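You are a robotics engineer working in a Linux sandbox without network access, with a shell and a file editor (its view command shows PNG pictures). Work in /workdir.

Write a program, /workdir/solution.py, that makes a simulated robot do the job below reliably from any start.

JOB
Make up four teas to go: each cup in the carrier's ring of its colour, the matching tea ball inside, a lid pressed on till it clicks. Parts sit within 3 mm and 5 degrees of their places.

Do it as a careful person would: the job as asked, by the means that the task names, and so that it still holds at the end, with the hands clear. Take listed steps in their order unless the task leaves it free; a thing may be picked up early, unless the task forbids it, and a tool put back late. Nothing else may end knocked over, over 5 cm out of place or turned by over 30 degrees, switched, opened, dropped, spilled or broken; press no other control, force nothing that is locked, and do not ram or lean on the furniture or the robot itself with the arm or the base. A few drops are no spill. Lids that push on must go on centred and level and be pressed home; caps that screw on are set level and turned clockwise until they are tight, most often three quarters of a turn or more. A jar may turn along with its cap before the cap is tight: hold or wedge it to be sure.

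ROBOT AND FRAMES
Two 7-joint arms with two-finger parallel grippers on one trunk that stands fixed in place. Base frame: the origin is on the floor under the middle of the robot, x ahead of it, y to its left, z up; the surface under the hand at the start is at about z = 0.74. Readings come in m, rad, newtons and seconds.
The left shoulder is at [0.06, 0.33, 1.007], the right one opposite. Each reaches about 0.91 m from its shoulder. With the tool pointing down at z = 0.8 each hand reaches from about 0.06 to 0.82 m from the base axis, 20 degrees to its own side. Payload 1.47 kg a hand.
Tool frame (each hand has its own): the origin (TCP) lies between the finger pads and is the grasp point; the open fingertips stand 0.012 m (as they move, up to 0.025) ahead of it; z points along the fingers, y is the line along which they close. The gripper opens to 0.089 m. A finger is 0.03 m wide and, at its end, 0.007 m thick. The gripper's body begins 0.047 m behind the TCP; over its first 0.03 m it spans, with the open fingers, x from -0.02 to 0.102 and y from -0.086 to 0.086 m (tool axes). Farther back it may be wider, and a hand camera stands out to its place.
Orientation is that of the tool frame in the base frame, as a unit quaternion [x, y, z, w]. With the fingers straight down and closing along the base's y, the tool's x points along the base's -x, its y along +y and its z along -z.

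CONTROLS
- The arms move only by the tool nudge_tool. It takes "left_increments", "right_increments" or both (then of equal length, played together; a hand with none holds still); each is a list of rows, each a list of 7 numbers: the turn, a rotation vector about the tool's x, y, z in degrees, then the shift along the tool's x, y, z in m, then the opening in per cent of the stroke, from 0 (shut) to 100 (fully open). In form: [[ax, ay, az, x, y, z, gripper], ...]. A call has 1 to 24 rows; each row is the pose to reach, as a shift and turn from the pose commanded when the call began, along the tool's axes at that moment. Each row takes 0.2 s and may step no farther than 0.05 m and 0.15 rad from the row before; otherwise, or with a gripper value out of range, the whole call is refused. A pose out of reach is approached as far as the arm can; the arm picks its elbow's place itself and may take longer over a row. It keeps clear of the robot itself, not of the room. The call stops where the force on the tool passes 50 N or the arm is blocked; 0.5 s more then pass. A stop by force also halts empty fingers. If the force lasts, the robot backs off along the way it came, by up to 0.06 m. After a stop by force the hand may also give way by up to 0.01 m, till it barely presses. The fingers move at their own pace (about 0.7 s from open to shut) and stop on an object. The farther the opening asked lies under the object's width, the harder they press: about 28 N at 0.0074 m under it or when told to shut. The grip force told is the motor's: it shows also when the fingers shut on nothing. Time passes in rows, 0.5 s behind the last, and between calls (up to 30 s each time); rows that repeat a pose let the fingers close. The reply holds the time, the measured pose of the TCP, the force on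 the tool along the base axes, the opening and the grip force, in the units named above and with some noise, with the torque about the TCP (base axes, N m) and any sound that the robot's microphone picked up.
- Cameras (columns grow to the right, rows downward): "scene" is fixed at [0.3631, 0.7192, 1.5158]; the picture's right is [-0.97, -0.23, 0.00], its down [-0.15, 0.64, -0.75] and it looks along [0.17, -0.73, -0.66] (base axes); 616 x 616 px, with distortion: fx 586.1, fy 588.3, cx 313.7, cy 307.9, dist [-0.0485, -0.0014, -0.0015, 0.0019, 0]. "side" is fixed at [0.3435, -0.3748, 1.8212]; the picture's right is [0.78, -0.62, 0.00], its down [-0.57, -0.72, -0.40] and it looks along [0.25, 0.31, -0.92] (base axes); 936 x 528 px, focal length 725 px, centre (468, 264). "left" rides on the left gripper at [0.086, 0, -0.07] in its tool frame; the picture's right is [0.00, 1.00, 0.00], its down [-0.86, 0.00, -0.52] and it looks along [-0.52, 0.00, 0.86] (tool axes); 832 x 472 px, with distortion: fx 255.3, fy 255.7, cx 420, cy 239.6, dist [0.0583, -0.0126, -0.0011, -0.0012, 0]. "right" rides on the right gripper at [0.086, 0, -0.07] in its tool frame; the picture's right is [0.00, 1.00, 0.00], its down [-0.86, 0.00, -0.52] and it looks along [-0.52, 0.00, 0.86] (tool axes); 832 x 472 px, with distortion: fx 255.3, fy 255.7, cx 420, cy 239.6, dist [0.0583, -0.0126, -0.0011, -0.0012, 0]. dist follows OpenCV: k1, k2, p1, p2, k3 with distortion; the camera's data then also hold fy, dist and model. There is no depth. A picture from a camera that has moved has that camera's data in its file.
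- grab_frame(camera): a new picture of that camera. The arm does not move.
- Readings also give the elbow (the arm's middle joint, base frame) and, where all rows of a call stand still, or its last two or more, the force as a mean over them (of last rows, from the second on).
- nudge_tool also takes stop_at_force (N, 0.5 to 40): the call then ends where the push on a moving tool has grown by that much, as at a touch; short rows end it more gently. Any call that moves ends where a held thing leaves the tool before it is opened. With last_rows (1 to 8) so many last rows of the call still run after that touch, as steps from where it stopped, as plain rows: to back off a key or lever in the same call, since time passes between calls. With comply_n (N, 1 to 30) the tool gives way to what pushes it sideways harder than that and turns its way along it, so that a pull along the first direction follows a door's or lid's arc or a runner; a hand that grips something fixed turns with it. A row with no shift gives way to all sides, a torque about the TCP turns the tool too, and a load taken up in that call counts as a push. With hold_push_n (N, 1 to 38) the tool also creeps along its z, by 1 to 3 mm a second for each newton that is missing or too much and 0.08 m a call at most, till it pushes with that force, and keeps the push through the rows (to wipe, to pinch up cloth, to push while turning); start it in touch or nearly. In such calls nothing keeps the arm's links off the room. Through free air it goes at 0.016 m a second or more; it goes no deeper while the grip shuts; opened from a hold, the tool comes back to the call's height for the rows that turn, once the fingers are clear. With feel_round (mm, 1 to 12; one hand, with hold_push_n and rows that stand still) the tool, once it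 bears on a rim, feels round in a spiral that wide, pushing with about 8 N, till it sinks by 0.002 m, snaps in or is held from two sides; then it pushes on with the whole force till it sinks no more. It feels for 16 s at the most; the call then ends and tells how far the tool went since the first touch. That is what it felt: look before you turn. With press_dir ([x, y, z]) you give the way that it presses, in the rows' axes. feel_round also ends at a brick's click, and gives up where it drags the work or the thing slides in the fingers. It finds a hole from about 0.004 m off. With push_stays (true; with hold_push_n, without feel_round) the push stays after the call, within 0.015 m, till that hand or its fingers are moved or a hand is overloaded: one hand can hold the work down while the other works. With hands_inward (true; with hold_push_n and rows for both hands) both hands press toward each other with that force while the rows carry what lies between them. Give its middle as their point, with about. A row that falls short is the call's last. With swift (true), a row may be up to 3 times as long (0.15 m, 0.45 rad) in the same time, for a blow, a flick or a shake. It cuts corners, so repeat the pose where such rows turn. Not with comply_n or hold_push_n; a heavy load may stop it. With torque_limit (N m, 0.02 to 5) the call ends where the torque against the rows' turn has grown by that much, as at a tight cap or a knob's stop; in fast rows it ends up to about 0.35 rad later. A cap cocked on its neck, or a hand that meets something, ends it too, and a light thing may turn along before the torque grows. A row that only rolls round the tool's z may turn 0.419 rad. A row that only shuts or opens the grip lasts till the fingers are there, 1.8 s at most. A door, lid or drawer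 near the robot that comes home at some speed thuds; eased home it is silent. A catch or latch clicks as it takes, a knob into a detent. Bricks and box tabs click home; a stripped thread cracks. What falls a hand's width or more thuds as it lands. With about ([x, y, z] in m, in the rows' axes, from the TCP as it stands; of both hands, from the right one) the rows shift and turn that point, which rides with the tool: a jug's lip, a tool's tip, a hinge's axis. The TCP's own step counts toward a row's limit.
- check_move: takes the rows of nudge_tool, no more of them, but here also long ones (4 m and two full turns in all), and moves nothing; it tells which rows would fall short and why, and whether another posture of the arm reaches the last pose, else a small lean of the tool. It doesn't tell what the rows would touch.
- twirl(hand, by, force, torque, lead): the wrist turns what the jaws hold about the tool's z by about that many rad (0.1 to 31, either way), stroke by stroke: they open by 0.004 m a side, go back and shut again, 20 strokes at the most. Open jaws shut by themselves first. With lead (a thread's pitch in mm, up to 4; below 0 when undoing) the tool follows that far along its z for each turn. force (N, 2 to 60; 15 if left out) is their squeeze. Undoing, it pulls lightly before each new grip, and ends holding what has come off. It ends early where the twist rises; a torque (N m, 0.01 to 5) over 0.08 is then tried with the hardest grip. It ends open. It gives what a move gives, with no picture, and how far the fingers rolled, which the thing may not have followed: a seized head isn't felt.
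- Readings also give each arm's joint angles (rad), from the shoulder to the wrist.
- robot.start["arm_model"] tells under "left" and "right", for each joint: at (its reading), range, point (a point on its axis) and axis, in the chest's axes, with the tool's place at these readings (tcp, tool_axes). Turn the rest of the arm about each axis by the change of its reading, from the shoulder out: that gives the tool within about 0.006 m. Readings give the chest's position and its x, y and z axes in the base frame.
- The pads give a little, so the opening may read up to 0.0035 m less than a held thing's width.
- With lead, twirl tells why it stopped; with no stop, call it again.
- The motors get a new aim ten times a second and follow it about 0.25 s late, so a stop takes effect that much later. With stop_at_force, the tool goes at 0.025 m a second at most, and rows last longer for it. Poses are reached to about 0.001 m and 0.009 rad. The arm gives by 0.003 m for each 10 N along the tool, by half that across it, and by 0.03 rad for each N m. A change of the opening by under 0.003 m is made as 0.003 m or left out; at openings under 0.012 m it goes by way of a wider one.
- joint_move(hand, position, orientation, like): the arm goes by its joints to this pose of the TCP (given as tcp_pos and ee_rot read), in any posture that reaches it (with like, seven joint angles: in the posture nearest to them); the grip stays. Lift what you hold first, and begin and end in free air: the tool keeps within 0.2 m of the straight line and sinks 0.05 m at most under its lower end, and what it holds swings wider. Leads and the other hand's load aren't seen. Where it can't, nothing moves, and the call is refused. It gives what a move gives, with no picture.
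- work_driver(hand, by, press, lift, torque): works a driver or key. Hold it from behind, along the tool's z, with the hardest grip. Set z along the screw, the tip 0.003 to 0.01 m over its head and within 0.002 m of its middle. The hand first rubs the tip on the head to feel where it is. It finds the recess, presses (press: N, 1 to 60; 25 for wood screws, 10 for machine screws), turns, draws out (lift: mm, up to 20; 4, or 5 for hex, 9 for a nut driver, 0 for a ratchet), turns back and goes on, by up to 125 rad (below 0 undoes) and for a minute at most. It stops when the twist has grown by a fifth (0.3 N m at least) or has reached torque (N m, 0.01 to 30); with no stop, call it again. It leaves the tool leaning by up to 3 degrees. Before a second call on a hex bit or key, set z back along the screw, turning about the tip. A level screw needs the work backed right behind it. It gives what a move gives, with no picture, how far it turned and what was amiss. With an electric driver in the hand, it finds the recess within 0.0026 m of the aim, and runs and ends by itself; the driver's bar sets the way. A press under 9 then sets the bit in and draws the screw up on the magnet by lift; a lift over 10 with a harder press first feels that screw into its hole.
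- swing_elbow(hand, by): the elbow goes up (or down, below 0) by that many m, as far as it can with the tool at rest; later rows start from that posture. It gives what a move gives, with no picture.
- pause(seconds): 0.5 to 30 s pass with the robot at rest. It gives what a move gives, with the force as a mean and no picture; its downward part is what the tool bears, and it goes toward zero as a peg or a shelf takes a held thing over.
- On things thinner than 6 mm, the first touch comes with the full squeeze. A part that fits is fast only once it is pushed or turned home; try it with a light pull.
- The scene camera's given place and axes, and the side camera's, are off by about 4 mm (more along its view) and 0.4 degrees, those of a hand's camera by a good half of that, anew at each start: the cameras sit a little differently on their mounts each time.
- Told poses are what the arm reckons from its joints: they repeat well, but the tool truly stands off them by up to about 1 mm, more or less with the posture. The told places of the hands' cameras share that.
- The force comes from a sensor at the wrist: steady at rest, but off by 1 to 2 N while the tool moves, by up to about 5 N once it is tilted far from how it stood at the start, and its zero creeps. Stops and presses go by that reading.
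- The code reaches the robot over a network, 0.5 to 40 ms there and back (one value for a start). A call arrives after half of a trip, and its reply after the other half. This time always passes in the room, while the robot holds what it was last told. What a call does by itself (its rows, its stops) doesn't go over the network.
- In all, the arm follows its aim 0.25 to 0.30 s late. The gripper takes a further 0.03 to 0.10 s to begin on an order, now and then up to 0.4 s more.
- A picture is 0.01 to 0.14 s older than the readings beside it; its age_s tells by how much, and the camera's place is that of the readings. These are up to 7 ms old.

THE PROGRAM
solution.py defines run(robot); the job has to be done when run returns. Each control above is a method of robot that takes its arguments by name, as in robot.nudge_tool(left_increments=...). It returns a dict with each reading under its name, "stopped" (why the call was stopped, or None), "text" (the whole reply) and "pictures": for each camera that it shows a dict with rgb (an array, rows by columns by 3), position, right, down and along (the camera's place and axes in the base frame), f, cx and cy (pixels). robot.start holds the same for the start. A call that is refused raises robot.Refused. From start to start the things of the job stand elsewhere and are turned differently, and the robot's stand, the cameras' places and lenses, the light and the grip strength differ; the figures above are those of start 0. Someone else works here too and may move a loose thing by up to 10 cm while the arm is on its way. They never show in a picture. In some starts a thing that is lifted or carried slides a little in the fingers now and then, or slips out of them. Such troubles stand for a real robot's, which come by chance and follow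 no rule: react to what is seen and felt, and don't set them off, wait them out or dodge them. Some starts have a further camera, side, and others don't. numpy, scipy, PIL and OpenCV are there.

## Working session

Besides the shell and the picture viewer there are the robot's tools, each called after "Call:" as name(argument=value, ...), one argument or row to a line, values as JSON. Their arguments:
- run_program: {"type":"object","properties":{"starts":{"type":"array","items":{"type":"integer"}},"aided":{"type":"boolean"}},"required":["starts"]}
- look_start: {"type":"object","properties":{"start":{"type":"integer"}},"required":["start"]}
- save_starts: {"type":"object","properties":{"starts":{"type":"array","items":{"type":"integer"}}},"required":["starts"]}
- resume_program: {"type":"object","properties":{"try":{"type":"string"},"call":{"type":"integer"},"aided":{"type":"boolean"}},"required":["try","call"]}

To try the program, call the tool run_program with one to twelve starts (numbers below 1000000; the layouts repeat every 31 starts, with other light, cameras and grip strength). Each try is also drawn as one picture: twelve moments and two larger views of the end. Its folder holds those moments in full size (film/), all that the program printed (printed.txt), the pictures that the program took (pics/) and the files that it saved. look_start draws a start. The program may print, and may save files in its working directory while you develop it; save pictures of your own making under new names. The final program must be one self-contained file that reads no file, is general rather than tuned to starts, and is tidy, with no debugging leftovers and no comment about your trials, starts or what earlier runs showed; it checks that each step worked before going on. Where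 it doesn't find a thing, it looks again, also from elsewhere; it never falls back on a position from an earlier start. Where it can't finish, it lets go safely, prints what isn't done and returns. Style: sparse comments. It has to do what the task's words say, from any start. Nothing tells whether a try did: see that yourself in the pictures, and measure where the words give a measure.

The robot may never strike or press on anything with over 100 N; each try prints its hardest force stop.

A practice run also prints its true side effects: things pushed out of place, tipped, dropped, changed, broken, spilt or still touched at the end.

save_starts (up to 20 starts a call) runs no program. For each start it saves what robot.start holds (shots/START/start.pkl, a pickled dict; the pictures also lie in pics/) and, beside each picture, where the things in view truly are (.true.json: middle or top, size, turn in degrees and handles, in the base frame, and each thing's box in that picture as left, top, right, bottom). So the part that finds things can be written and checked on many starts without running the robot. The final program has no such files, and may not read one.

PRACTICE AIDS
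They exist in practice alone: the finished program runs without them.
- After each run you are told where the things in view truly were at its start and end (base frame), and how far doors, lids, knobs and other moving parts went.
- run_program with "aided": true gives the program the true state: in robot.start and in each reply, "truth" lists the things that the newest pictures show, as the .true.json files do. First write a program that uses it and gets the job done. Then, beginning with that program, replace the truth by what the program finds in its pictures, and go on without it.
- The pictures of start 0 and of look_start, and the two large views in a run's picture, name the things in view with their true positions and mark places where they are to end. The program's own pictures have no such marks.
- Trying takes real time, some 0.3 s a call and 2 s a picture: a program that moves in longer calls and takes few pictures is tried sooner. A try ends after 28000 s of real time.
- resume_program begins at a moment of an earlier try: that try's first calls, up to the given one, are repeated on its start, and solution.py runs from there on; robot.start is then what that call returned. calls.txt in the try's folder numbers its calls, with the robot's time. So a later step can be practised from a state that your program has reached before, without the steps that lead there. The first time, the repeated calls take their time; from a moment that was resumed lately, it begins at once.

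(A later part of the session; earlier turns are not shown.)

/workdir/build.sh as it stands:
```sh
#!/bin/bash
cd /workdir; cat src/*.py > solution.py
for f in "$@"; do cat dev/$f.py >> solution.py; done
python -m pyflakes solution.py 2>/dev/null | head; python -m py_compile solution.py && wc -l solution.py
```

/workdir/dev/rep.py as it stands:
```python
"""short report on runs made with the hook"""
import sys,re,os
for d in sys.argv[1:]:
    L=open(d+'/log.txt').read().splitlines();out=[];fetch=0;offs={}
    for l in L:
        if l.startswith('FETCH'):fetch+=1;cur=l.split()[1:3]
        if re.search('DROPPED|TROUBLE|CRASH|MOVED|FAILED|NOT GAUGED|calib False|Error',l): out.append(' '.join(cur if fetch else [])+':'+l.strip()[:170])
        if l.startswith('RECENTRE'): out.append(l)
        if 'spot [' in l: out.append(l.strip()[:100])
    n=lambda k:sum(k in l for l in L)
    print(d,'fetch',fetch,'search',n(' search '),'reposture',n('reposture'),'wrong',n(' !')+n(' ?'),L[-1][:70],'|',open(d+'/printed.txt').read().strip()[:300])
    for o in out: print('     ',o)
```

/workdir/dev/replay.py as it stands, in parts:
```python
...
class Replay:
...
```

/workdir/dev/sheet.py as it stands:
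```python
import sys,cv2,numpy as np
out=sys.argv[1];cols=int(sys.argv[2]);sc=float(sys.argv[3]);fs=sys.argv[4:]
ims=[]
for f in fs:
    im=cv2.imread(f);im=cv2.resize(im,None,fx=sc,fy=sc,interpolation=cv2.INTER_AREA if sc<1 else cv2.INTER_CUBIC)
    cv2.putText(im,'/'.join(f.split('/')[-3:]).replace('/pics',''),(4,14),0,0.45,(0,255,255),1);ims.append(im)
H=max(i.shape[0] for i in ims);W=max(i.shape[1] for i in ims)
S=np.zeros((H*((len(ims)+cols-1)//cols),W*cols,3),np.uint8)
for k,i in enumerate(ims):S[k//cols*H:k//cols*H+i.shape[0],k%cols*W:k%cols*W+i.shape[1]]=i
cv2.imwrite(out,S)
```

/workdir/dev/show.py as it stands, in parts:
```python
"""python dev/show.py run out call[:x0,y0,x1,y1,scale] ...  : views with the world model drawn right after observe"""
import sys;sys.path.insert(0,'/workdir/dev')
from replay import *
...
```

Call:
run_program(
  starts=[46,47,48,49,50],
  aided=true,
)

```text
start 46: the program ran to its end; ended at 389 s after 262 calls; force stops 0; side effects: none; picture: runs/018_start46/film.png
truly, at the start (base frame, m): red cup middle [0.547, -0.209, 0.776], turned 31.0 degrees; red tea ball middle [0.367, 0.143, 0.754], turned 18.0 degrees; yellow cup middle [0.376, 0.064, 0.776], turned -112.0 degrees; yellow tea ball middle [0.554, -0.288, 0.754], turned 99.0 degrees; green cup middle [0.401, -0.037, 0.776], turned 118.0 degrees; green tea ball middle [0.47, 0.241, 0.754], turned -156.0 degrees; blue cup middle [0.76, 0.042, 0.776], turned -16.0 degrees; blue tea ball middle [0.423, -0.455, 0.754], turned -168.0 degrees; cup lid middle [0.467, 0.125, 0.751], turned 179.0 degrees; cup lid middle [0.59, -0.443, 0.751], turned -85.0 degrees; cup lid middle [0.685, 0.253, 0.751], turned 9.0 degrees; cup lid middle [0.743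, -0.239, 0.751], turned -76.0 degrees; cup carrier middle [0.605, -0.05, 0.758], turned -90.0 degrees
truly, at the end (base frame, m): red cup middle [0.584, -0.202, 0.766], turned 6.0 degrees; red tea ball middle [0.367, 0.143, 0.754], turned 18.0 degrees; yellow cup middle [0.651, -0.1, 0.78], turned -121.0 degrees; yellow tea ball middle [0.65, -0.1, 0.763], turned 172.0 degrees; green cup middle [0.517, -0.036, 0.812], turned 81.0 degrees; green tea ball middle [0.47, 0.241, 0.754], turned -156.0 degrees; blue cup middle [0.684, -0.014, 0.812], turned -16.0 degrees; blue tea ball middle [0.423, -0.455, 0.754], turned -168.0 degrees; cup lid middle [0.651, -0.1, 0.821], turned 168.0 degrees; cup lid middle [0.59, -0.443, 0.751], turned -85.0 degrees; cup lid middle [0.685, 0.253, 0.751], turned 9.0 degrees; cup lid middle [0.714, -0.161, 0.768], turned -65.0 degrees
red cup: the red cup slipped out
red cup: it was not found
green cup: the green cup slipped out
green cup: it was not found
blue cup: the blue cup slipped out
blue cup: it was not found
yellow ball: the yellow ball slipped out
yellow lid: the lid slipped out
not done: the cup of the red tea
not done: the cup of the green tea
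not done: the cup of the blue tea
not done: the ball of the red tea
not done: the ball of the green tea
not done: the ball of the blue tea
not done: the lid of the red tea
not done: the lid of the green tea
not done: the lid of the blue tea

start 47: the program ran to its end; ended at 456 s after 312 calls; force stops 0; side effects: none; picture: runs/018_start47/film.png
truly, at the start (base frame, m): red cup middle [0.683, -0.238, 0.776], turned 76.0 degrees; red tea ball middle [0.728, 0.235, 0.754], turned -122.0 degrees; yellow cup middle [0.932, 0.261, 0.776], turned 121.0 degrees; yellow tea ball middle [0.764, -0.156, 0.754], turned -91.0 degrees; green cup middle [0.804, -0.024, 0.776], turned -86.0 degrees; green tea ball middle [0.709, 0.172, 0.754], turned -58.0 degrees; blue cup middle [0.383, 0.065, 0.776], turned -2.0 degrees; blue tea ball middle [0.482, -0.177, 0.754], turned 4.0 degrees; cup lid middle [0.609, 0.268, 0.751], turned -84.0 degrees; cup lid middle [0.382, -0.166, 0.751], turned -43.0 degrees; cup lid middle [0.551, 0.41, 0.751], turned 36.0 degrees; cup lid middle [0.726, -0.375, 0.751], turned 151.0 degrees; cup carrier middle [0.655, 0.0, 0.758], turned -90.0 degrees
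truly, at the end (base frame, m): red cup middle [0.692, -0.044, 0.797], turned 69.0 degrees; red tea ball middle [0.728, 0.235, 0.754], turned -122.0 degrees; yellow cup middle [0.738, 0.312, 0.776], turned 119.0 degrees; yellow tea ball middle [0.764, -0.156, 0.754], turned -91.0 degrees; green cup middle [0.607, 0.048, 0.78], turned -77.0 degrees; green tea ball middle [0.608, 0.048, 0.763], turned -27.0 degrees; blue cup middle [0.607, -0.048, 0.78], turned 3.0 degrees; blue tea ball middle [0.533, -0.133, 0.752], turned -59.0 degrees; cup lid middle [0.607, 0.048, 0.821], turned -92.0 degrees; cup lid middle [0.382, -0.166, 0.751], turned -43.0 degrees; cup lid middle [0.551, 0.41, 0.751], turned 36.0 degrees; cup lid middle [0.726, -0.375, 0.751], turned 151.0 degrees
red cup: the red cup slipped out
red cup: it was not found
yellow cup: the yellow cup slipped out
yellow cup: it was not found
green cup: the green cup slipped out
blue cup: the blue cup slipped out
green ball: the green ball slipped out
blue ball: the blue ball slipped out
blue ball: the fingers shut beside the blue ball
blue ball: the fingers shut beside the blue ball
blue ball: the fingers shut beside the blue ball
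blue ball: the fingers shut beside the blue ball
green lid: the lid slipped out
not done: the cup of the red tea
not done: the cup of the yellow tea
not done: the ball of the red tea
not done: the ball of the blue tea
not done: the ball of the yellow tea
not done: the lid of the red tea
not done: the lid of the blue tea
not done: the lid of the yellow tea

start 48: the program ran to its end; ended at 538 s after 369 calls; force stops 0; side effects: none; picture: runs/018_start48/film.png
truly, at the start (base frame, m): red cup middle [0.794, -0.358, 0.776], turned 102.0 degrees; red tea ball middle [0.554, 0.082, 0.754], turned 130.0 degrees; yellow cup middle [0.578, 0.25, 0.776], turned -156.0 degrees; yellow tea ball middle [0.44, -0.159, 0.754], turned 29.0 degrees; green cup middle [0.607, -0.275, 0.776], turned -143.0 degrees; green tea ball middle [0.417, 0.02, 0.754], turned -22.0 degrees; blue cup middle [0.726, 0.139, 0.776], turned 68.0 degrees; blue tea ball middle [0.743, -0.165, 0.754], turned -46.0 degrees; cup lid middle [0.384, 0.161, 0.751], turned -179.0 degrees; cup lid middle [0.56, -0.389, 0.751], turned 40.0 degrees; cup lid middle [0.859, 0.269, 0.751], turned 118.0 degrees; cup lid middle [0.452, -0.302, 0.751], turned 179.0 degrees; cup carrier middle [0.605, -0.05, 0.758], turned -90.0 degrees
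truly, at the end (base frame, m): red cup middle [0.8, -0.087, 0.766], turned -32.0 degrees; red tea ball middle [0.554, 0.082, 0.754], turned 130.0 degrees; yellow cup middle [0.653, -0.097, 0.78], turned -168.0 degrees; yellow tea ball middle [0.653, -0.098, 0.763], turned 23.0 degrees; green cup middle [0.557, 0.0, 0.78], turned -134.0 degrees; green tea ball middle [0.565, -0.002, 0.763], turned -4.0 degrees; blue cup middle [0.557, -0.096, 0.78], turned 41.0 degrees; blue tea ball middle [0.743, -0.165, 0.754], turned -46.0 degrees; cup lid middle [0.384, 0.161, 0.751], turned -179.0 degrees; cup lid middle [0.653, -0.097, 0.821], turned 53.0 degrees; cup lid middle [0.859, 0.269, 0.751], turned 118.0 degrees; cup lid middle [0.385, -0.325, 0.751], turned 174.0 degrees
red cup: the red cup slipped out
red cup: it was not found
yellow cup: the yellow cup slipped out
green cup: the green cup slipped out
blue cup: the blue cup slipped out
blue cup: it was not found
yellow ball: the yellow ball slipped out
yellow ball: the fingers met something on their way to the yellow ball
green ball: the green ball slipped out
green ball: it was not found
yellow lid: the lid slipped out
not done: the cup of the red tea
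not done: the cup of the blue tea
not done: the ball of the red tea
not done: the ball of the green tea
not done: the ball of the blue tea
not done: the lid of the red tea
not done: the lid of the green tea
not done: the lid of the blue tea

start 49: the program ran to its end; ended at 309 s after 198 calls; force stops 0; side effects: none; picture: runs/018_start49/film.png
truly, at the start (base frame, m): red cup middle [0.598, -0.125, 0.776], turned 65.0 degrees; red tea ball middle [0.627, 0.243, 0.754], turned 54.0 degrees; yellow cup middle [0.408, 0.34, 0.776], turned 22.0 degrees; yellow tea ball middle [0.705, -0.135, 0.754], turned 175.0 degrees; green cup middle [0.728, -0.316, 0.776], turned 42.0 degrees; green tea ball middle [0.555, 0.187, 0.754], turned -69.0 degrees; blue cup middle [0.409, 0.183, 0.776], turned 127.0 degrees; blue tea ball middle [0.443, -0.065, 0.754], turned -149.0 degrees; cup lid middle [0.556, 0.387, 0.751], turned -16.0 degrees; cup lid middle [0.549, -0.231, 0.751], turned -88.0 degrees; cup lid middle [0.729, 0.369, 0.751], turned 57.0 degrees; cup lid middle [0.617, -0.361, 0.751], turned -168.0 degrees; cup carrier middle [0.605, 0.05, 0.758], turned -90.0 degrees
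truly, at the end (base frame, m): red cup middle [0.707, -0.099, 0.766], turned -101.0 degrees; red tea ball middle [0.627, 0.243, 0.754], turned 54.0 degrees; yellow cup middle [0.653, 0.003, 0.78], turned 27.0 degrees; yellow tea ball middle [0.704, -0.136, 0.754], turned 175.0 degrees; green cup middle [0.61, -0.087, 0.766], turned 8.0 degrees; green tea ball middle [0.556, 0.188, 0.754], turned -70.0 degrees; blue cup middle [0.518, 0.04, 0.812], turned 120.0 degrees; blue tea ball middle [0.443, -0.065, 0.754], turned -149.0 degrees; cup lid middle [0.556, 0.387, 0.751], turned -16.0 degrees; cup lid middle [0.549, -0.231, 0.751], turned -88.0 degrees; cup lid middle [0.729, 0.369, 0.751], turned 57.0 degrees; cup lid middle [0.617, -0.361, 0.751], turned -168.0 degrees
red cup: the red cup slipped out
red cup: it was not found
yellow cup: the yellow cup slipped out
green cup: the green cup slipped out
green cup: it was not found
blue cup: the blue cup slipped out
blue cup: it was not found
yellow ball: it was not found
not done: the cup of the red tea
not done: the cup of the green tea
not done: the cup of the blue tea
not done: the ball of the red tea
not done: the ball of the green tea
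not done: the ball of the blue tea
not done: the ball of the yellow tea
not done: the lid of the red tea
not done: the lid of the green tea
not done: the lid of the blue tea
not done: the lid of the yellow tea

start 50: the program ran to its end; ended at 425 s after 293 calls; force stops 0; side effects: none; picture: runs/018_start50/film.png
truly, at the start (base frame, m): red cup middle [0.405, 0.063, 0.776], turned -46.0 degrees; red tea ball middle [0.511, 0.148, 0.754], turned 18.0 degrees; yellow cup middle [0.7, 0.225, 0.776], turned 18.0 degrees; yellow tea ball middle [0.758, -0.111, 0.754], turned -139.0 degrees; green cup middle [0.643, -0.249, 0.776], turned 83.0 degrees; green tea ball middle [0.679, 0.318, 0.754], turned -119.0 degrees; blue cup middle [0.53, 0.248, 0.776], turned 19.0 degrees; blue tea ball middle [0.563, -0.341, 0.754], turned 71.0 degrees; cup lid middle [0.346, 0.284, 0.751], turned 131.0 degrees; cup lid middle [0.357, -0.103, 0.751], turned -73.0 degrees; cup lid middle [0.681, 0.427, 0.751], turned 22.0 degrees; cup lid middle [0.37, -0.285, 0.751], turned 140.0 degrees; cup carrier middle [0.605, 0.0, 0.758], turned -90.0 degrees
truly, at the end (base frame, m): red cup middle [0.653, 0.049, 0.78], turned -39.0 degrees; red tea ball middle [0.603, 0.083, 0.791], turned 22.0 degrees; yellow cup middle [0.723, 0.279, 0.766], turned -17.0 degrees; yellow tea ball middle [0.758, -0.111, 0.754], turned -139.0 degrees; green cup middle [0.558, 0.049, 0.78], turned 90.0 degrees; green tea ball middle [0.679, 0.318, 0.754], turned -119.0 degrees; blue cup middle [0.635, 0.17, 0.766], turned -154.0 degrees; blue tea ball middle [0.563, -0.341, 0.754], turned 71.0 degrees; cup lid middle [0.346, 0.284, 0.751], turned 131.0 degrees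; cup lid middle [0.357, -0.103, 0.751], turned -73.0 degrees; cup lid middle [0.681, 0.427, 0.751], turned 22.0 degrees; cup lid middle [0.37, -0.285, 0.751], turned 140.0 degrees
red cup: the red cup slipped out
yellow cup: the yellow cup slipped out
yellow cup: it was not found
green cup: the green cup slipped out
blue cup: the blue cup slipped out
blue cup: it was not found
red ball: the red ball slipped out
red ball: it was not found
not done: the cup of the blue tea
not done: the cup of the yellow tea
not done: the ball of the red tea
not done: the ball of the green tea
not done: the ball of the blue tea
not done: the ball of the yellow tea
not done: the lid of the red tea
not done: the lid of the green tea
not done: the lid of the blue tea
not done: the lid of the yellow tea
```

```bash
cd /workdir; grep -h DROPPED runs/018_start*/log.txt | cut -c9-140; python dev/sheet.py tmp/a.png 3 0.9 $(for s in 46 47 48 49 50; do ls runs/018_start$s/film/*.png | tail -1; done); ls runs/018_start46/film
```

```text
red cup from [ 0.587 -0.132  0.788] (carrier gap -0.012) -> ([0.584, -0.202, 0.766], 83, [0.719, 0.814])
yellow cup from [ 0.552 -0.039  0.788] (carrier gap -0.027) -> ([0.6, -0.071, 0.812], 1, [0.775, 0.849])
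green cup from [ 0.53  -0.01   0.788] (carrier gap -0.020) -> ([0.513, -0.016, 0.812], 0, [0.776, 0.848])
blue cup from [ 0.669 -0.02   0.828] (carrier gap -0.027) -> ([0.684, -0.015, 0.812], 0, [0.776, 0.848])
yellow ball from [ 0.601 -0.194  0.828] (carrier gap 0.050) -> ([0.658, -0.165, 0.754], 0, [0.74, 0.769])
lid from [ 0.712 -0.193  0.832] (carrier gap 0.050) -> ([0.714, -0.162, 0.768], 33, [0.735, 0.801])
red cup from [ 0.722 -0.034  0.788] (carrier gap -0.026) -> ([0.694, -0.041, 0.797], 62, [0.748, 0.846])
yellow cup from [0.74 0.31 0.77] (carrier gap 0.216) -> ([0.738, 0.312, 0.776], 0, [0.74, 0.812])
green cup from [ 0.747 -0.004  0.788] (carrier gap -0.002) -> ([0.777, -0.011, 0.776], 0, [0.74, 0.812])
blue cup from [0.457 0.027 0.788] (carrier gap 0.104) -> ([0.435, 0.032, 0.776], 0, [0.74, 0.812])
green ball from [0.658 0.11  0.828] (carrier gap 0.016) -> ([0.675, 0.125, 0.754], 0, [0.74, 0.769])
blue ball from [ 0.524 -0.134  0.828] (carrier gap 0.055) -> ([0.533, -0.133, 0.752], 102, [0.731, 0.773])
lid from [0.609 0.186 0.832] (carrier gap 0.091) -> ([0.607, 0.203, 0.751], 0, [0.74, 0.762])
red cup from [ 0.686 -0.086  0.788] (carrier gap -0.014) -> ([0.8, -0.087, 0.766], 83, [0.721, 0.811])
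yellow cup from [0.616 0.075 0.788] (carrier gap 0.032) -> ([0.609, 0.097, 0.776], 0, [0.74, 0.812])
green cup from [ 0.593 -0.193  0.788] (carrier gap 0.049) -> ([0.6, -0.222, 0.776], 0, [0.74, 0.812])
blue cup from [ 0.558 -0.097  0.788] (carrier gap -0.027) -> ([0.558, -0.096, 0.78], 0, [0.744, 0.816])
yellow ball from [ 0.494 -0.144  0.828] (carrier gap 0.017) -> ([0.487, -0.144, 0.755], 43, [0.734, 0.777])
green ball from [ 0.558 -0.001  0.828] (carrier gap -0.027) -> ([0.566, -0.002, 0.763], 0, [0.749, 0.778])
lid from [ 0.453 -0.303  0.832] (carrier gap 0.169) -> ([0.451, -0.297, 0.751], 0, [0.74, 0.762])
red cup from [ 0.625 -0.014  0.788] (carrier gap -0.027) -> ([0.648, 0.005, 0.802], 83, [0.763, 0.841])
yellow cup from [0.548 0.147 0.788] (carrier gap 0.003) -> ([0.522, 0.17, 0.776], 0, [0.74, 0.812])
green cup from [ 0.603 -0.012  0.828] (carrier gap -0.027) -> ([0.61, -0.087, 0.766], 83, [0.719, 0.814])
blue cup from [0.538 0.026 0.788] (carrier gap -0.027) -> ([0.518, 0.04, 0.812], 0, [0.776, 0.848])
red cup from [0.404 0.065 0.788] (carrier gap 0.106) -> ([0.405, 0.064, 0.776], 0, [0.74, 0.812])
yellow cup from [0.695 0.198 0.828] (carrier gap 0.103) -> ([0.723, 0.279, 0.766], 83, [0.719, 0.814])
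green cup from [ 0.603 -0.114  0.788] (carrier gap 0.022) -> ([0.607, -0.124, 0.776], 0, [0.74, 0.812])
blue cup from [0.536 0.189 0.828] (carrier gap 0.095) -> ([0.634, 0.169, 0.766], 83, [0.722, 0.81])
red ball from [0.606 0.082 0.828] (carrier gap -0.013) -> ([0.603, 0.083, 0.791], 43, [0.768, 0.814])
00_0s.png
01_27s.png
02_55s.png
03_73s.png
04_95s.png
05_122s.png
06_153s.png
07_185s.png
08_223s.png
09_269s.png
10_336s.png
11_389s.png
```

```bash
cd /workdir
./build.sh hook
```

```text
1536 solution.py
```

Call:
run_program(
  starts=[73,77,78,79,80,81,63,64,65,66],
  aided=true,
)

```text
start 73: the program ran to its end; ended at 422 s after 290 calls; force stops 0; side effects: none; picture: runs/019_start73/film.png
truly, at the start (base frame, m): red cup middle [0.582, -0.42, 0.776], turned 41.0 degrees; red tea ball middle [0.617, 0.363, 0.754], turned -37.0 degrees; yellow cup middle [0.744, 0.232, 0.776], turned 81.0 degrees; yellow tea ball middle [0.498, -0.063, 0.754], turned -55.0 degrees; green cup middle [0.656, -0.147, 0.776], turned 120.0 degrees; green tea ball middle [0.721, 0.302, 0.754], turned 42.0 degrees; blue cup middle [0.426, 0.094, 0.776], turned -87.0 degrees; blue tea ball middle [0.42, -0.257, 0.754], turned -23.0 degrees; cup lid middle [0.509, 0.337, 0.751], turned 135.0 degrees; cup lid middle [0.606, -0.274, 0.751], turned 163.0 degrees; cup lid middle [0.744, 0.454, 0.751], turned -5.0 degrees; cup lid middle [0.845, -0.246, 0.751], turned 33.0 degrees
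truly, at the end (base frame, m): red cup middle [0.752, 0.098, 0.78], turned 82.0 degrees; red tea ball middle [0.752, 0.097, 0.763], turned -60.0 degrees; yellow cup middle [0.752, 0.002, 0.78], turned 54.0 degrees; yellow tea ball middle [0.753, 0.002, 0.763], turned -55.0 degrees; green cup middle [0.656, 0.099, 0.78], turned 125.0 degrees; green tea ball middle [0.656, 0.099, 0.763], turned 41.0 degrees; blue cup middle [0.657, 0.001, 0.78], turned -98.0 degrees; blue tea ball middle [0.658, 0.002, 0.763], turned -20.0 degrees; cup lid middle [0.752, 0.098, 0.821], turned 130.0 degrees; cup lid middle [0.657, 0.001, 0.821], turned 170.0 degrees; cup lid middle [0.656, 0.099, 0.821], turned -4.0 degrees; cup lid middle [0.752, 0.002, 0.821], turned 35.0 degrees

start 77: the program ran to its end; ended at 387 s after 270 calls; force stops 0; side effects: none; picture: runs/019_start77/film.png
truly, at the start (base frame, m): red cup middle [0.547, -0.209, 0.776], turned 31.0 degrees; red tea ball middle [0.367, 0.144, 0.754], turned 18.0 degrees; yellow cup middle [0.376, 0.064, 0.776], turned -112.0 degrees; yellow tea ball middle [0.554, -0.288, 0.754], turned 99.0 degrees; green cup middle [0.401, -0.037, 0.776], turned 118.0 degrees; green tea ball middle [0.47, 0.241, 0.754], turned -156.0 degrees; blue cup middle [0.76, 0.042, 0.776], turned -16.0 degrees; blue tea ball middle [0.423, -0.454, 0.754], turned -168.0 degrees; cup lid middle [0.467, 0.125, 0.751], turned 179.0 degrees; cup lid middle [0.59, -0.443, 0.751], turned -85.0 degrees; cup lid middle [0.684, 0.253, 0.751], turned 9.0 degrees; cup lid middle [0.743, -0.239, 0.751], turned -76.0 degrees; cup carrier middle [0.605, -0.05, 0.758], turned -90.0 degrees
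truly, at the end (base frame, m): red cup middle [0.654, -0.002, 0.78], turned 31.0 degrees; red tea ball middle [0.654, -0.003, 0.763], turned 43.0 degrees; yellow cup middle [0.654, -0.098, 0.78], turned -111.0 degrees; yellow tea ball middle [0.655, -0.098, 0.763], turned 101.0 degrees; green cup middle [0.559, -0.002, 0.78], turned 111.0 degrees; green tea ball middle [0.558, -0.002, 0.763], turned -163.0 degrees; blue cup middle [0.559, -0.098, 0.78], turned -28.0 degrees; blue tea ball middle [0.559, -0.099, 0.763], turned -155.0 degrees; cup lid middle [0.654, -0.002, 0.821], turned -179.0 degrees; cup lid middle [0.559, -0.098, 0.821], turned -78.0 degrees; cup lid middle [0.559, -0.002, 0.821], turned -3.0 degrees; cup lid middle [0.654, -0.098, 0.821], turned -77.0 degrees

start 78: the program ran to its end; ended at 461 s after 316 calls; force stops 0; side effects: none; picture: runs/019_start78/film.png
truly, at the start (base frame, m): red cup middle [0.683, -0.238, 0.776], turned 76.0 degrees; red tea ball middle [0.728, 0.235, 0.754], turned -122.0 degrees; yellow cup middle [0.932, 0.261, 0.776], turned 121.0 degrees; yellow tea ball middle [0.764, -0.156, 0.754], turned -91.0 degrees; green cup middle [0.804, -0.024, 0.776], turned -86.0 degrees; green tea ball middle [0.709, 0.172, 0.754], turned -58.0 degrees; blue cup middle [0.383, 0.065, 0.776], turned -2.0 degrees; blue tea ball middle [0.482, -0.177, 0.754], turned 4.0 degrees; cup lid middle [0.609, 0.268, 0.751], turned -84.0 degrees; cup lid middle [0.382, -0.166, 0.751], turned -43.0 degrees; cup lid middle [0.551, 0.41, 0.751], turned 36.0 degrees; cup lid middle [0.726, -0.375, 0.751], turned 151.0 degrees; cup carrier middle [0.655, 0.0, 0.758], turned -90.0 degrees
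truly, at the end (base frame, m): red cup middle [0.702, 0.047, 0.78], turned 80.0 degrees; red tea ball middle [0.704, 0.048, 0.763], turned -123.0 degrees; yellow cup middle [0.702, -0.049, 0.78], turned 84.0 degrees; yellow tea ball middle [0.701, -0.048, 0.763], turned -83.0 degrees; green cup middle [0.606, 0.048, 0.78], turned -82.0 degrees; green tea ball middle [0.606, 0.048, 0.763], turned -59.0 degrees; blue cup middle [0.608, -0.05, 0.78], turned 3.0 degrees; blue tea ball middle [0.608, -0.049, 0.763], turned 9.0 degrees; cup lid middle [0.702, 0.047, 0.821], turned -86.0 degrees; cup lid middle [0.606, 0.048, 0.821], turned -36.0 degrees; cup lid middle [0.608, -0.05, 0.821], turned 22.0 degrees; cup lid middle [0.702, -0.049, 0.821], turned 164.0 degrees

start 79: the program ran to its end; ended at 402 s after 279 calls; force stops 0; side effects: none; picture: runs/019_start79/film.png
truly, at the start (base frame, m): red cup middle [0.794, -0.358, 0.776], turned 102.0 degrees; red tea ball middle [0.554, 0.082, 0.754], turned 130.0 degrees; yellow cup middle [0.578, 0.25, 0.776], turned -156.0 degrees; yellow tea ball middle [0.44, -0.159, 0.754], turned 29.0 degrees; green cup middle [0.607, -0.275, 0.776], turned -143.0 degrees; green tea ball middle [0.417, 0.02, 0.754], turned -22.0 degrees; blue cup middle [0.726, 0.139, 0.776], turned 68.0 degrees; blue tea ball middle [0.743, -0.165, 0.754], turned -46.0 degrees; cup lid middle [0.384, 0.161, 0.751], turned -179.0 degrees; cup lid middle [0.56, -0.389, 0.751], turned 40.0 degrees; cup lid middle [0.859, 0.269, 0.751], turned 118.0 degrees; cup lid middle [0.452, -0.302, 0.751], turned 179.0 degrees; cup carrier middle [0.605, -0.05, 0.758], turned -90.0 degrees
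truly, at the end (base frame, m): red cup middle [0.654, -0.002, 0.78], turned 102.0 degrees; red tea ball middle [0.655, -0.002, 0.763], turned 104.0 degrees; yellow cup middle [0.655, -0.098, 0.78], turned 179.0 degrees; yellow tea ball middle [0.655, -0.097, 0.763], turned 28.0 degrees; green cup middle [0.558, -0.002, 0.78], turned -128.0 degrees; green tea ball middle [0.559, -0.002, 0.763], turned -15.0 degrees; blue cup middle [0.559, -0.098, 0.78], turned 39.0 degrees; blue tea ball middle [0.56, -0.098, 0.763], turned -52.0 degrees; cup lid middle [0.654, -0.002, 0.821], turned 179.0 degrees; cup lid middle [0.558, -0.002, 0.821], turned 49.0 degrees; cup lid middle [0.559, -0.098, 0.821], turned 105.0 degrees; cup lid middle [0.655, -0.098, 0.821], turned -180.0 degrees

start 80: the program ran to its end; ended at 389 s after 265 calls; force stops 0; side effects: none; picture: runs/019_start80/film.png
truly, at the start (base frame, m): red cup middle [0.598, -0.125, 0.776], turned 65.0 degrees; red tea ball middle [0.627, 0.243, 0.754], turned 54.0 degrees; yellow cup middle [0.408, 0.34, 0.776], turned 22.0 degrees; yellow tea ball middle [0.705, -0.135, 0.754], turned 175.0 degrees; green cup middle [0.728, -0.316, 0.776], turned 42.0 degrees; green tea ball middle [0.555, 0.187, 0.754], turned -69.0 degrees; blue cup middle [0.409, 0.183, 0.776], turned 127.0 degrees; blue tea ball middle [0.443, -0.065, 0.754], turned -149.0 degrees; cup lid middle [0.556, 0.387, 0.751], turned -16.0 degrees; cup lid middle [0.549, -0.231, 0.751], turned -88.0 degrees; cup lid middle [0.729, 0.369, 0.751], turned 57.0 degrees; cup lid middle [0.617, -0.361, 0.751], turned -168.0 degrees; cup carrier middle [0.605, 0.05, 0.758], turned -90.0 degrees
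truly, at the end (base frame, m): red cup middle [0.655, 0.097, 0.78], turned 69.0 degrees; red tea ball middle [0.655, 0.098, 0.763], turned 58.0 degrees; yellow cup middle [0.655, 0.002, 0.78], turned -24.0 degrees; yellow tea ball middle [0.654, 0.003, 0.763], turned 172.0 degrees; green cup middle [0.559, 0.098, 0.78], turned 51.0 degrees; green tea ball middle [0.559, 0.098, 0.763], turned -64.0 degrees; blue cup middle [0.559, 0.002, 0.78], turned 116.0 degrees; blue tea ball middle [0.558, 0.001, 0.763], turned -151.0 degrees; cup lid middle [0.559, 0.098, 0.821], turned -18.0 degrees; cup lid middle [0.655, 0.002, 0.821], turned -84.0 degrees; cup lid middle [0.655, 0.097, 0.821], turned 47.0 degrees; cup lid middle [0.559, 0.002, 0.821], turned -160.0 degrees

start 81: the program ran to its end; ended at 391 s after 272 calls; force stops 0; side effects: none; picture: runs/019_start81/film.png
truly, at the start (base frame, m): red cup middle [0.405, 0.063, 0.776], turned -46.0 degrees; red tea ball middle [0.511, 0.148, 0.754], turned 18.0 degrees; yellow cup middle [0.7, 0.225, 0.776], turned 18.0 degrees; yellow tea ball middle [0.758, -0.111, 0.754], turned -139.0 degrees; green cup middle [0.643, -0.249, 0.776], turned 83.0 degrees; green tea ball middle [0.679, 0.318, 0.754], turned -119.0 degrees; blue cup middle [0.53, 0.248, 0.776], turned 19.0 degrees; blue tea ball middle [0.563, -0.341, 0.754], turned 71.0 degrees; cup lid middle [0.346, 0.284, 0.751], turned 131.0 degrees; cup lid middle [0.357, -0.103, 0.751], turned -73.0 degrees; cup lid middle [0.681, 0.427, 0.751], turned 22.0 degrees; cup lid middle [0.37, -0.285, 0.751], turned 140.0 degrees; cup carrier middle [0.605, 0.0, 0.758], turned -90.0 degrees
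truly, at the end (base frame, m): red cup middle [0.653, 0.049, 0.78], turned -48.0 degrees; red tea ball middle [0.653, 0.048, 0.763], turned 15.0 degrees; yellow cup middle [0.653, -0.047, 0.78], turned -5.0 degrees; yellow tea ball middle [0.652, -0.046, 0.763], turned -145.0 degrees; green cup middle [0.559, 0.048, 0.78], turned 97.0 degrees; green tea ball middle [0.559, 0.049, 0.763], turned -131.0 degrees; blue cup middle [0.558, -0.049, 0.78], turned -7.0 degrees; blue tea ball middle [0.558, -0.049, 0.763], turned 72.0 degrees; cup lid middle [0.559, 0.048, 0.821], turned 123.0 degrees; cup lid middle [0.653, 0.049, 0.821], turned -73.0 degrees; cup lid middle [0.558, -0.049, 0.821], turned 5.0 degrees; cup lid middle [0.653, -0.047, 0.821], turned 143.0 degrees

start 63: the program ran to its end; ended at 393 s after 274 calls; force stops 0; side effects: none; picture: runs/019_start63/film.png
truly, at the start (base frame, m): red cup middle [0.406, -0.098, 0.776], turned 79.0 degrees; red tea ball middle [0.644, 0.164, 0.754], turned -23.0 degrees; yellow cup middle [0.741, 0.271, 0.776], turned 56.0 degrees; yellow tea ball middle [0.772, -0.244, 0.754], turned 59.0 degrees; green cup middle [0.512, -0.282, 0.776], turned -4.0 degrees; green tea ball middle [0.802, 0.045, 0.754], turned -40.0 degrees; blue cup middle [0.446, 0.023, 0.776], turned 164.0 degrees; blue tea ball middle [0.7, -0.341, 0.754], turned 75.0 degrees; cup lid middle [0.757, 0.172, 0.751], turned -96.0 degrees; cup lid middle [0.623, -0.431, 0.751], turned -119.0 degrees; cup lid middle [0.485, 0.198, 0.751], turned 56.0 degrees; cup lid middle [0.822, -0.092, 0.751], turned -76.0 degrees
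truly, at the end (base frame, m): red cup middle [0.702, 0.048, 0.78], turned 89.0 degrees; red tea ball middle [0.702, 0.048, 0.763], turned -31.0 degrees; yellow cup middle [0.704, -0.047, 0.78], turned 24.0 degrees; yellow tea ball middle [0.704, -0.046, 0.763], turned 61.0 degrees; green cup middle [0.608, 0.047, 0.78], turned 6.0 degrees; green tea ball middle [0.608, 0.047, 0.763], turned -35.0 degrees; blue cup middle [0.609, -0.047, 0.78], turned 167.0 degrees; blue tea ball middle [0.609, -0.047, 0.763], turned 88.0 degrees; cup lid middle [0.702, 0.048, 0.821], turned -91.0 degrees; cup lid middle [0.609, -0.047, 0.821], turned -112.0 degrees; cup lid middle [0.608, 0.047, 0.821], turned 61.0 degrees; cup lid middle [0.704, -0.047, 0.821], turned -76.0 degrees

start 64: the program ran to its end; ended at 455 s after 315 calls; force stops 0; side effects: none; picture: runs/019_start64/film.png
truly, at the start (base frame, m): red cup middle [0.448, -0.05, 0.776], turned -131.0 degrees; red tea ball middle [0.386, 0.212, 0.754], turned -83.0 degrees; yellow cup middle [0.613, 0.5, 0.776], turned -170.0 degrees; yellow tea ball middle [0.58, -0.116, 0.754], turned 143.0 degrees; green cup middle [0.68, -0.282, 0.776], turned 82.0 degrees; green tea ball middle [0.414, 0.423, 0.754], turned -96.0 degrees; blue cup middle [0.665, 0.304, 0.776], turned -77.0 degrees; blue tea ball middle [0.562, -0.178, 0.754], turned -6.0 degrees; cup lid middle [0.529, 0.603, 0.751], turned 61.0 degrees; cup lid middle [0.441, 0.091, 0.751], turned -157.0 degrees; cup lid middle [0.872, 0.465, 0.751], turned -147.0 degrees; cup lid middle [0.748, -0.056, 0.751], turned 114.0 degrees; cup carrier middle [0.655, 0.15, 0.758], turned -90.0 degrees
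truly, at the end (base frame, m): red cup middle [0.704, 0.198, 0.78], turned -128.0 degrees; red tea ball middle [0.705, 0.198, 0.763], turned -75.0 degrees; yellow cup middle [0.703, 0.1, 0.78], turned 139.0 degrees; yellow tea ball middle [0.702, 0.1, 0.763], turned 149.0 degrees; green cup middle [0.608, 0.198, 0.78], turned 117.0 degrees; green tea ball middle [0.607, 0.198, 0.763], turned -109.0 degrees; blue cup middle [0.607, 0.102, 0.78], turned -112.0 degrees; blue tea ball middle [0.607, 0.103, 0.763], turned 1.0 degrees; cup lid middle [0.607, 0.102, 0.821], turned 37.0 degrees; cup lid middle [0.703, 0.1, 0.821], turned -160.0 degrees; cup lid middle [0.608, 0.198, 0.821], turned -154.0 degrees; cup lid middle [0.704, 0.198, 0.821], turned 113.0 degrees; cup carrier middle [0.655, 0.15, 0.758], turned -90.0 degrees

start 65: the program ran to its end; ended at 330 s after 228 calls; force stops 0; side effects: none; picture: runs/019_start65/film.png
truly, at the start (base frame, m): red cup middle [0.408, -0.272, 0.776], turned 82.0 degrees; red tea ball middle [0.569, 0.374, 0.754], turned 90.0 degrees; yellow cup middle [0.359, 0.027, 0.776], turned 131.0 degrees; yellow tea ball middle [0.903, -0.183, 0.754], turned 47.0 degrees; green cup middle [0.556, -0.235, 0.776], turned -102.0 degrees; green tea ball middle [0.631, 0.382, 0.754], turned 118.0 degrees; blue cup middle [0.45, 0.392, 0.776], turned 22.0 degrees; blue tea ball middle [0.551, -0.39, 0.754], turned 38.0 degrees; cup lid middle [0.444, 0.129, 0.751], turned 106.0 degrees; cup lid middle [0.777, -0.386, 0.751], turned -11.0 degrees; cup lid middle [0.593, 0.243, 0.751], turned 97.0 degrees; cup lid middle [0.676, -0.244, 0.751], turned 130.0 degrees; cup carrier middle [0.605, 0.0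, 0.758], turned -90.0 degrees
truly, at the end (base frame, m): red cup middle [0.653, 0.048, 0.78], turned 89.0 degrees; red tea ball middle [0.654, 0.047, 0.763], turned 87.0 degrees; yellow cup middle [0.653, -0.048, 0.78], turned 121.0 degrees; yellow tea ball middle [0.903, -0.183, 0.754], turned 47.0 degrees; green cup middle [0.558, 0.048, 0.78], turned -90.0 degrees; green tea ball middle [0.558, 0.048, 0.763], turned 113.0 degrees; blue cup middle [0.558, -0.048, 0.78], turned -26.0 degrees; blue tea ball middle [0.558, -0.048, 0.763], turned 44.0 degrees; cup lid middle [0.558, 0.048, 0.821], turned 104.0 degrees; cup lid middle [0.777, -0.386, 0.751], turned -11.0 degrees; cup lid middle [0.653, 0.048, 0.821], turned 96.0 degrees; cup lid middle [0.558, -0.048, 0.821], turned 136.0 degrees
yellow ball: no clear way for the arm
yellow ball: no clear way for the arm
yellow ball: no clear way for the arm
yellow ball: no clear way for the arm
yellow ball: no clear way for the arm
yellow ball: no clear way for the arm
yellow ball: no clear way for the arm
not done: the ball of the yellow tea
not done: the lid of the yellow tea

start 66: the program ran to its end; ended at 427 s after 302 calls; force stops 0; side effects: none; picture: runs/019_start66/film.png
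truly, at the start (base frame, m): red cup middle [0.341, 0.078, 0.776], turned 154.0 degrees; red tea ball middle [0.761, 0.307, 0.754], turned 143.0 degrees; yellow cup middle [0.441, 0.333, 0.776], turned 91.0 degrees; yellow tea ball middle [0.586, 0.0, 0.754], turned -179.0 degrees; green cup middle [0.295, -0.074, 0.776], turned -72.0 degrees; green tea ball middle [0.581, 0.286, 0.754], turned -168.0 degrees; blue cup middle [0.656, 0.562, 0.776], turned -11.0 degrees; blue tea ball middle [0.764, 0.005, 0.754], turned 93.0 degrees; cup lid middle [0.538, 0.446, 0.751], turned 73.0 degrees; cup lid middle [0.617, -0.103, 0.751], turned -94.0 degrees; cup lid middle [0.688, 0.43, 0.751], turned 14.0 degrees; cup lid middle [0.75, -0.147, 0.751], turned -98.0 degrees; cup carrier middle [0.605, 0.15, 0.758], turned -90.0 degrees
truly, at the end (base frame, m): red cup middle [0.655, 0.198, 0.78], turned 168.0 degrees; red tea ball middle [0.655, 0.197, 0.763], turned 149.0 degrees; yellow cup middle [0.654, 0.1, 0.78], turned 55.0 degrees; yellow tea ball middle [0.655, 0.1, 0.763], turned 176.0 degrees; green cup middle [0.559, 0.198, 0.78], turned -57.0 degrees; green tea ball middle [0.559, 0.197, 0.763], turned -149.0 degrees; blue cup middle [0.558, 0.102, 0.78], turned -72.0 degrees; blue tea ball middle [0.559, 0.103, 0.763], turned 86.0 degrees; cup lid middle [0.559, 0.198, 0.821], turned 60.0 degrees; cup lid middle [0.654, 0.1, 0.821], turned -92.0 degrees; cup lid middle [0.655, 0.198, 0.821], turned 8.0 degrees; cup lid middle [0.558, 0.102, 0.821], turned -103.0 degrees; cup carrier middle [0.606, 0.15, 0.758], turned -90.0 degrees
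```

```bash
cd /workdir; python dev/rep.py runs/019_start* | cut -c1-150 | awk '!s[$0]++' | grep -v 'no clear way for the arm$' | head -70; python dev/stats.py runs/019_start*; grep -A3 -m1 'FETCH ball yellow' runs/019_start65/log.txt | cut -c1-250; grep SURVEY runs/019_start65/log.txt | tail -c 40
```

```text
runs/019_start63 fetch 13 search 0 reposture 0 wrong 0 END calls 274 robot s 393 real s 575 cpu 18 | 
      plan green ball [0.802 0.045] left body tilt 25 cost 3.71 spot [0.65 0.16 0.74]
      RECENTRE lid blue call 271
runs/019_start64 fetch 13 search 10 reposture 0 wrong 0 END calls 315 robot s 455 real s 655 cpu 23 | 
      plan lid [0.872 0.465] left boss tilt 32 cost 2.40 spot [0.74 0.43 0.74]
      RECENTRE lid green call 272
      RECENTRE lid blue call 304
not done: the ball of the yellow t
      RECENTRE cup red call 112
      plan yellow ball [ 0.903 -0.182] right body tilt 45 cost 5.48 spot [ 0.68 -0.35  0.74]
      ball yellow:TROUBLE no clear way for the arm call 124 [(array([0.4385, 0.4602, 0.9888]), 0.0889, None), (array([ 0.4396, -0.4604,  0.9903]), 0.0
      ball yellow:TROUBLE no clear way for the arm call 159 [(array([0.4407, 0.4599, 0.9893]), 0.0884, None), (array([ 0.4967, -0.0529,  0.8972]), 0.0
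runs/019_start66 fetch 14 search 10 reposture 0 wrong 0 END calls 302 robot s 427 real s 631 cpu 24 | 
      cup red:MOVED/UNSEEN
      plan blue ball [0.765 0.004] left body tilt 25 cost 2.29 spot [ 0.56 -0.02  0.74]
runs/019_start73 fetch 13 search 7 reposture 0 wrong 1 END calls 290 robot s 422 real s 619 cpu 23 | 
      cup yellow:MOVED/UNSEEN
      ball yellow:#152 bring_over r n=444 car(0.2 -0.2) held(NOT GAUGED) foot[-9.8 0.0 48.1] lev[13.9 -0.1] err[-0.8 -0.2 -0.6] tilt 0.0/0
runs/019_start77 fetch 13 search 0 reposture 1 wrong 0 END calls 270 robot s 387 real s 568 cpu 16 | 
      lid red:MOVED/UNSEEN
      RECENTRE lid green call 244
runs/019_start78 fetch 14 search 0 reposture 1 wrong 5 END calls 316 robot s 460 real s 672 cpu 19 | 
      plan yellow cup [0.932 0.256] left rim tilt 50 cost 3.16 spot [0.74 0.31 0.74]
      cup green:MOVED/UNSEEN
      RECENTRE cup green call 170
      RECENTRE lid red call 221
      RECENTRE lid green call 279
runs/019_start79 fetch 13 search 0 reposture 0 wrong 1 END calls 279 robot s 402 real s 580 cpu 17 | 
      cup blue:MOVED/UNSEEN
      RECENTRE cup blue call 103
runs/019_start80 fetch 12 search 0 reposture 1 wrong 0 END calls 265 robot s 389 real s 561 cpu 16 | 
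runs/019_start81 fetch 12 search 0 reposture 0 wrong 0 END calls 272 robot s 392 real s 585 cpu 16 | 
      RECENTRE lid blue call 259
cup 40 mean [ 0.24 -0.18] sd [0.49 0.51] >1.7: 1 max 1.9
ball 39 mean [ 0.25 -0.18] sd [0.57 0.5 ] >1.7: 0 max 1.4
lid 39 mean [ 0.52 -0.24] sd [0.92 0.72] >1.7: 7 max 2.0
measure err cup [ 0.03 -0.07] [0.36 0.38] 1.0
measure err ball [-0.02 -0.03] [0.42 0.37] 1.4
measure err lid [-0.01 -0.04] [0.41 0.43] 1.0
start63 lid blue [{'lid': [1.6, 0.1]}]
start64 lid green [{'lid': [1.7, -1.0]}, {'lid': [0.4, 0.5]}]
start64 lid blue [{'lid': [0.6, -1.7]}, {'lid': [-0.1, 0.4]}]
start65 cup red [{'ball': [1.6, -2.1], 'cup': [0.5, -1.9]}, {'ball': [0.7, -0.3], 'cup': [-0.2, 0.3]}]
start77 lid green [{'lid': [1.6, -0.4]}]
start78 cup green [{'ball': [1.0, -0.7], 'cup': [1.6, -1.5]}, {'ball': [-0.8, -0.1], 'cup': [-0.9, -0.9]}]
start78 lid red [{'lid': [-1.6, -0.8]}, {'lid': [-0.5, -0.7]}]
start78 lid green [{'lid': [-0.8, -1.8]}, {'lid': [-0.1, 0.4]}]
start79 cup blue [{'cup': [0.1, -1.9]}, {'cup': [0.3, 0.6]}]
start81 lid blue [{'lid': [1.8, -0.2]}, {'lid': [0.7, -0.6]}]
FETCH ball yellow call 123 t=182
  plan yellow ball [ 0.903 -0.182] right body tilt 45 cost 5.48 spot [ 0.68 -0.35  0.74]
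TROUBLE no clear way for the arm call 124 [(array([0.4385, 0.4602, 0.9888]), 0.0889, None), (array([ 0.4396, -0.4604,  0.9903]), 0.0884, None)]
FETCH ball yellow call 124 t=186
l', [0.91, -0.18])] [0.755 0.073 0.   ]
```

```bash
cd /workdir; cat > tmp/t13.py <<'E'
import sys,re;sys.path.insert(0,'/workdir/dev')
from replay import *
for r in sys.argv[1:]:
    R=Replay(r);c=[t for n,k,x in R.calls if isinstance(x,dict) for t in x.get('truth') or [] if t['name']=='leaflet']
    s=[l for l in open(r+'/log.txt') if l.startswith('SURVEY')][0]
    print(r[-7:],s[s.rindex('['):].strip(),c and (c[0]['centre'],c[0]['yaw']+90,c[0]['size']))
E
python tmp/t13.py runs/019_start* runs/017_start*; python dev/show.py runs/019_start65 tmp/a.png 8 17
```

```text
start63 [0.905 0.058 0.   ] ([0.999, 0.054, 0.873], -3.0, [0.42, 0.193, 0.265])
start64 [0.89  0.037 0.   ] ([0.981, 0.04, 0.873], 4.0, [0.42, 0.193, 0.265])
start65 [0.755 0.073 0.   ] ([0.849, 0.074, 0.873], 4.0, [0.42, 0.193, 0.265])
start66 [0.845 0.049 0.   ] ([0.935, 0.046, 0.873], -7.0, [0.42, 0.193, 0.265])
start73 [0.941 0.064 0.   ] ([1.036, 0.07, 0.873], 2.0, [0.42, 0.193, 0.265])
start77 [ 0.836 -0.086  0.   ] ([0.929, -0.08, 0.873], -2.0, [0.42, 0.193, 0.265])
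start78 [ 0.872 -0.065  0.   ] ([0.966, -0.058, 0.873], -2.0, [0.42, 0.193, 0.265])
start79 [ 0.839 -0.026  0.   ] ([0.935, -0.033, 0.873], -4.0, [0.42, 0.193, 0.265])
start80 [0.8   0.013 0.   ] ([0.891, 0.003, 0.873], -8.0, [0.42, 0.193, 0.265])
start81 [0.818 0.022 0.   ] ([0.914, 0.027, 0.873], 2.0, [0.42, 0.193, 0.265])
start31 [ 0.893 -0.068  0.   ] ([0.989, -0.071, 0.873], -2.0, [0.42, 0.193, 0.265])
start41 [ 0.842 -0.029  0.   ] ([0.935, -0.046, 0.873], -6.0, [0.42, 0.193, 0.265])
start42 [0.938 0.067 0.   ] ([1.036, 0.07, 0.873], 2.0, [0.42, 0.193, 0.265])
start43 [0.794 0.109 0.   ] ([0.888, 0.1, 0.873], -6.0, [0.42, 0.193, 0.265])
start44 [0.809 0.043 0.   ] ([0.902, 0.044, 0.873], -7.0, [0.42, 0.193, 0.265])
start45 [0.827 0.148 0.   ] ([0.92, 0.138, 0.873], -7.0, [0.42, 0.193, 0.265])
```

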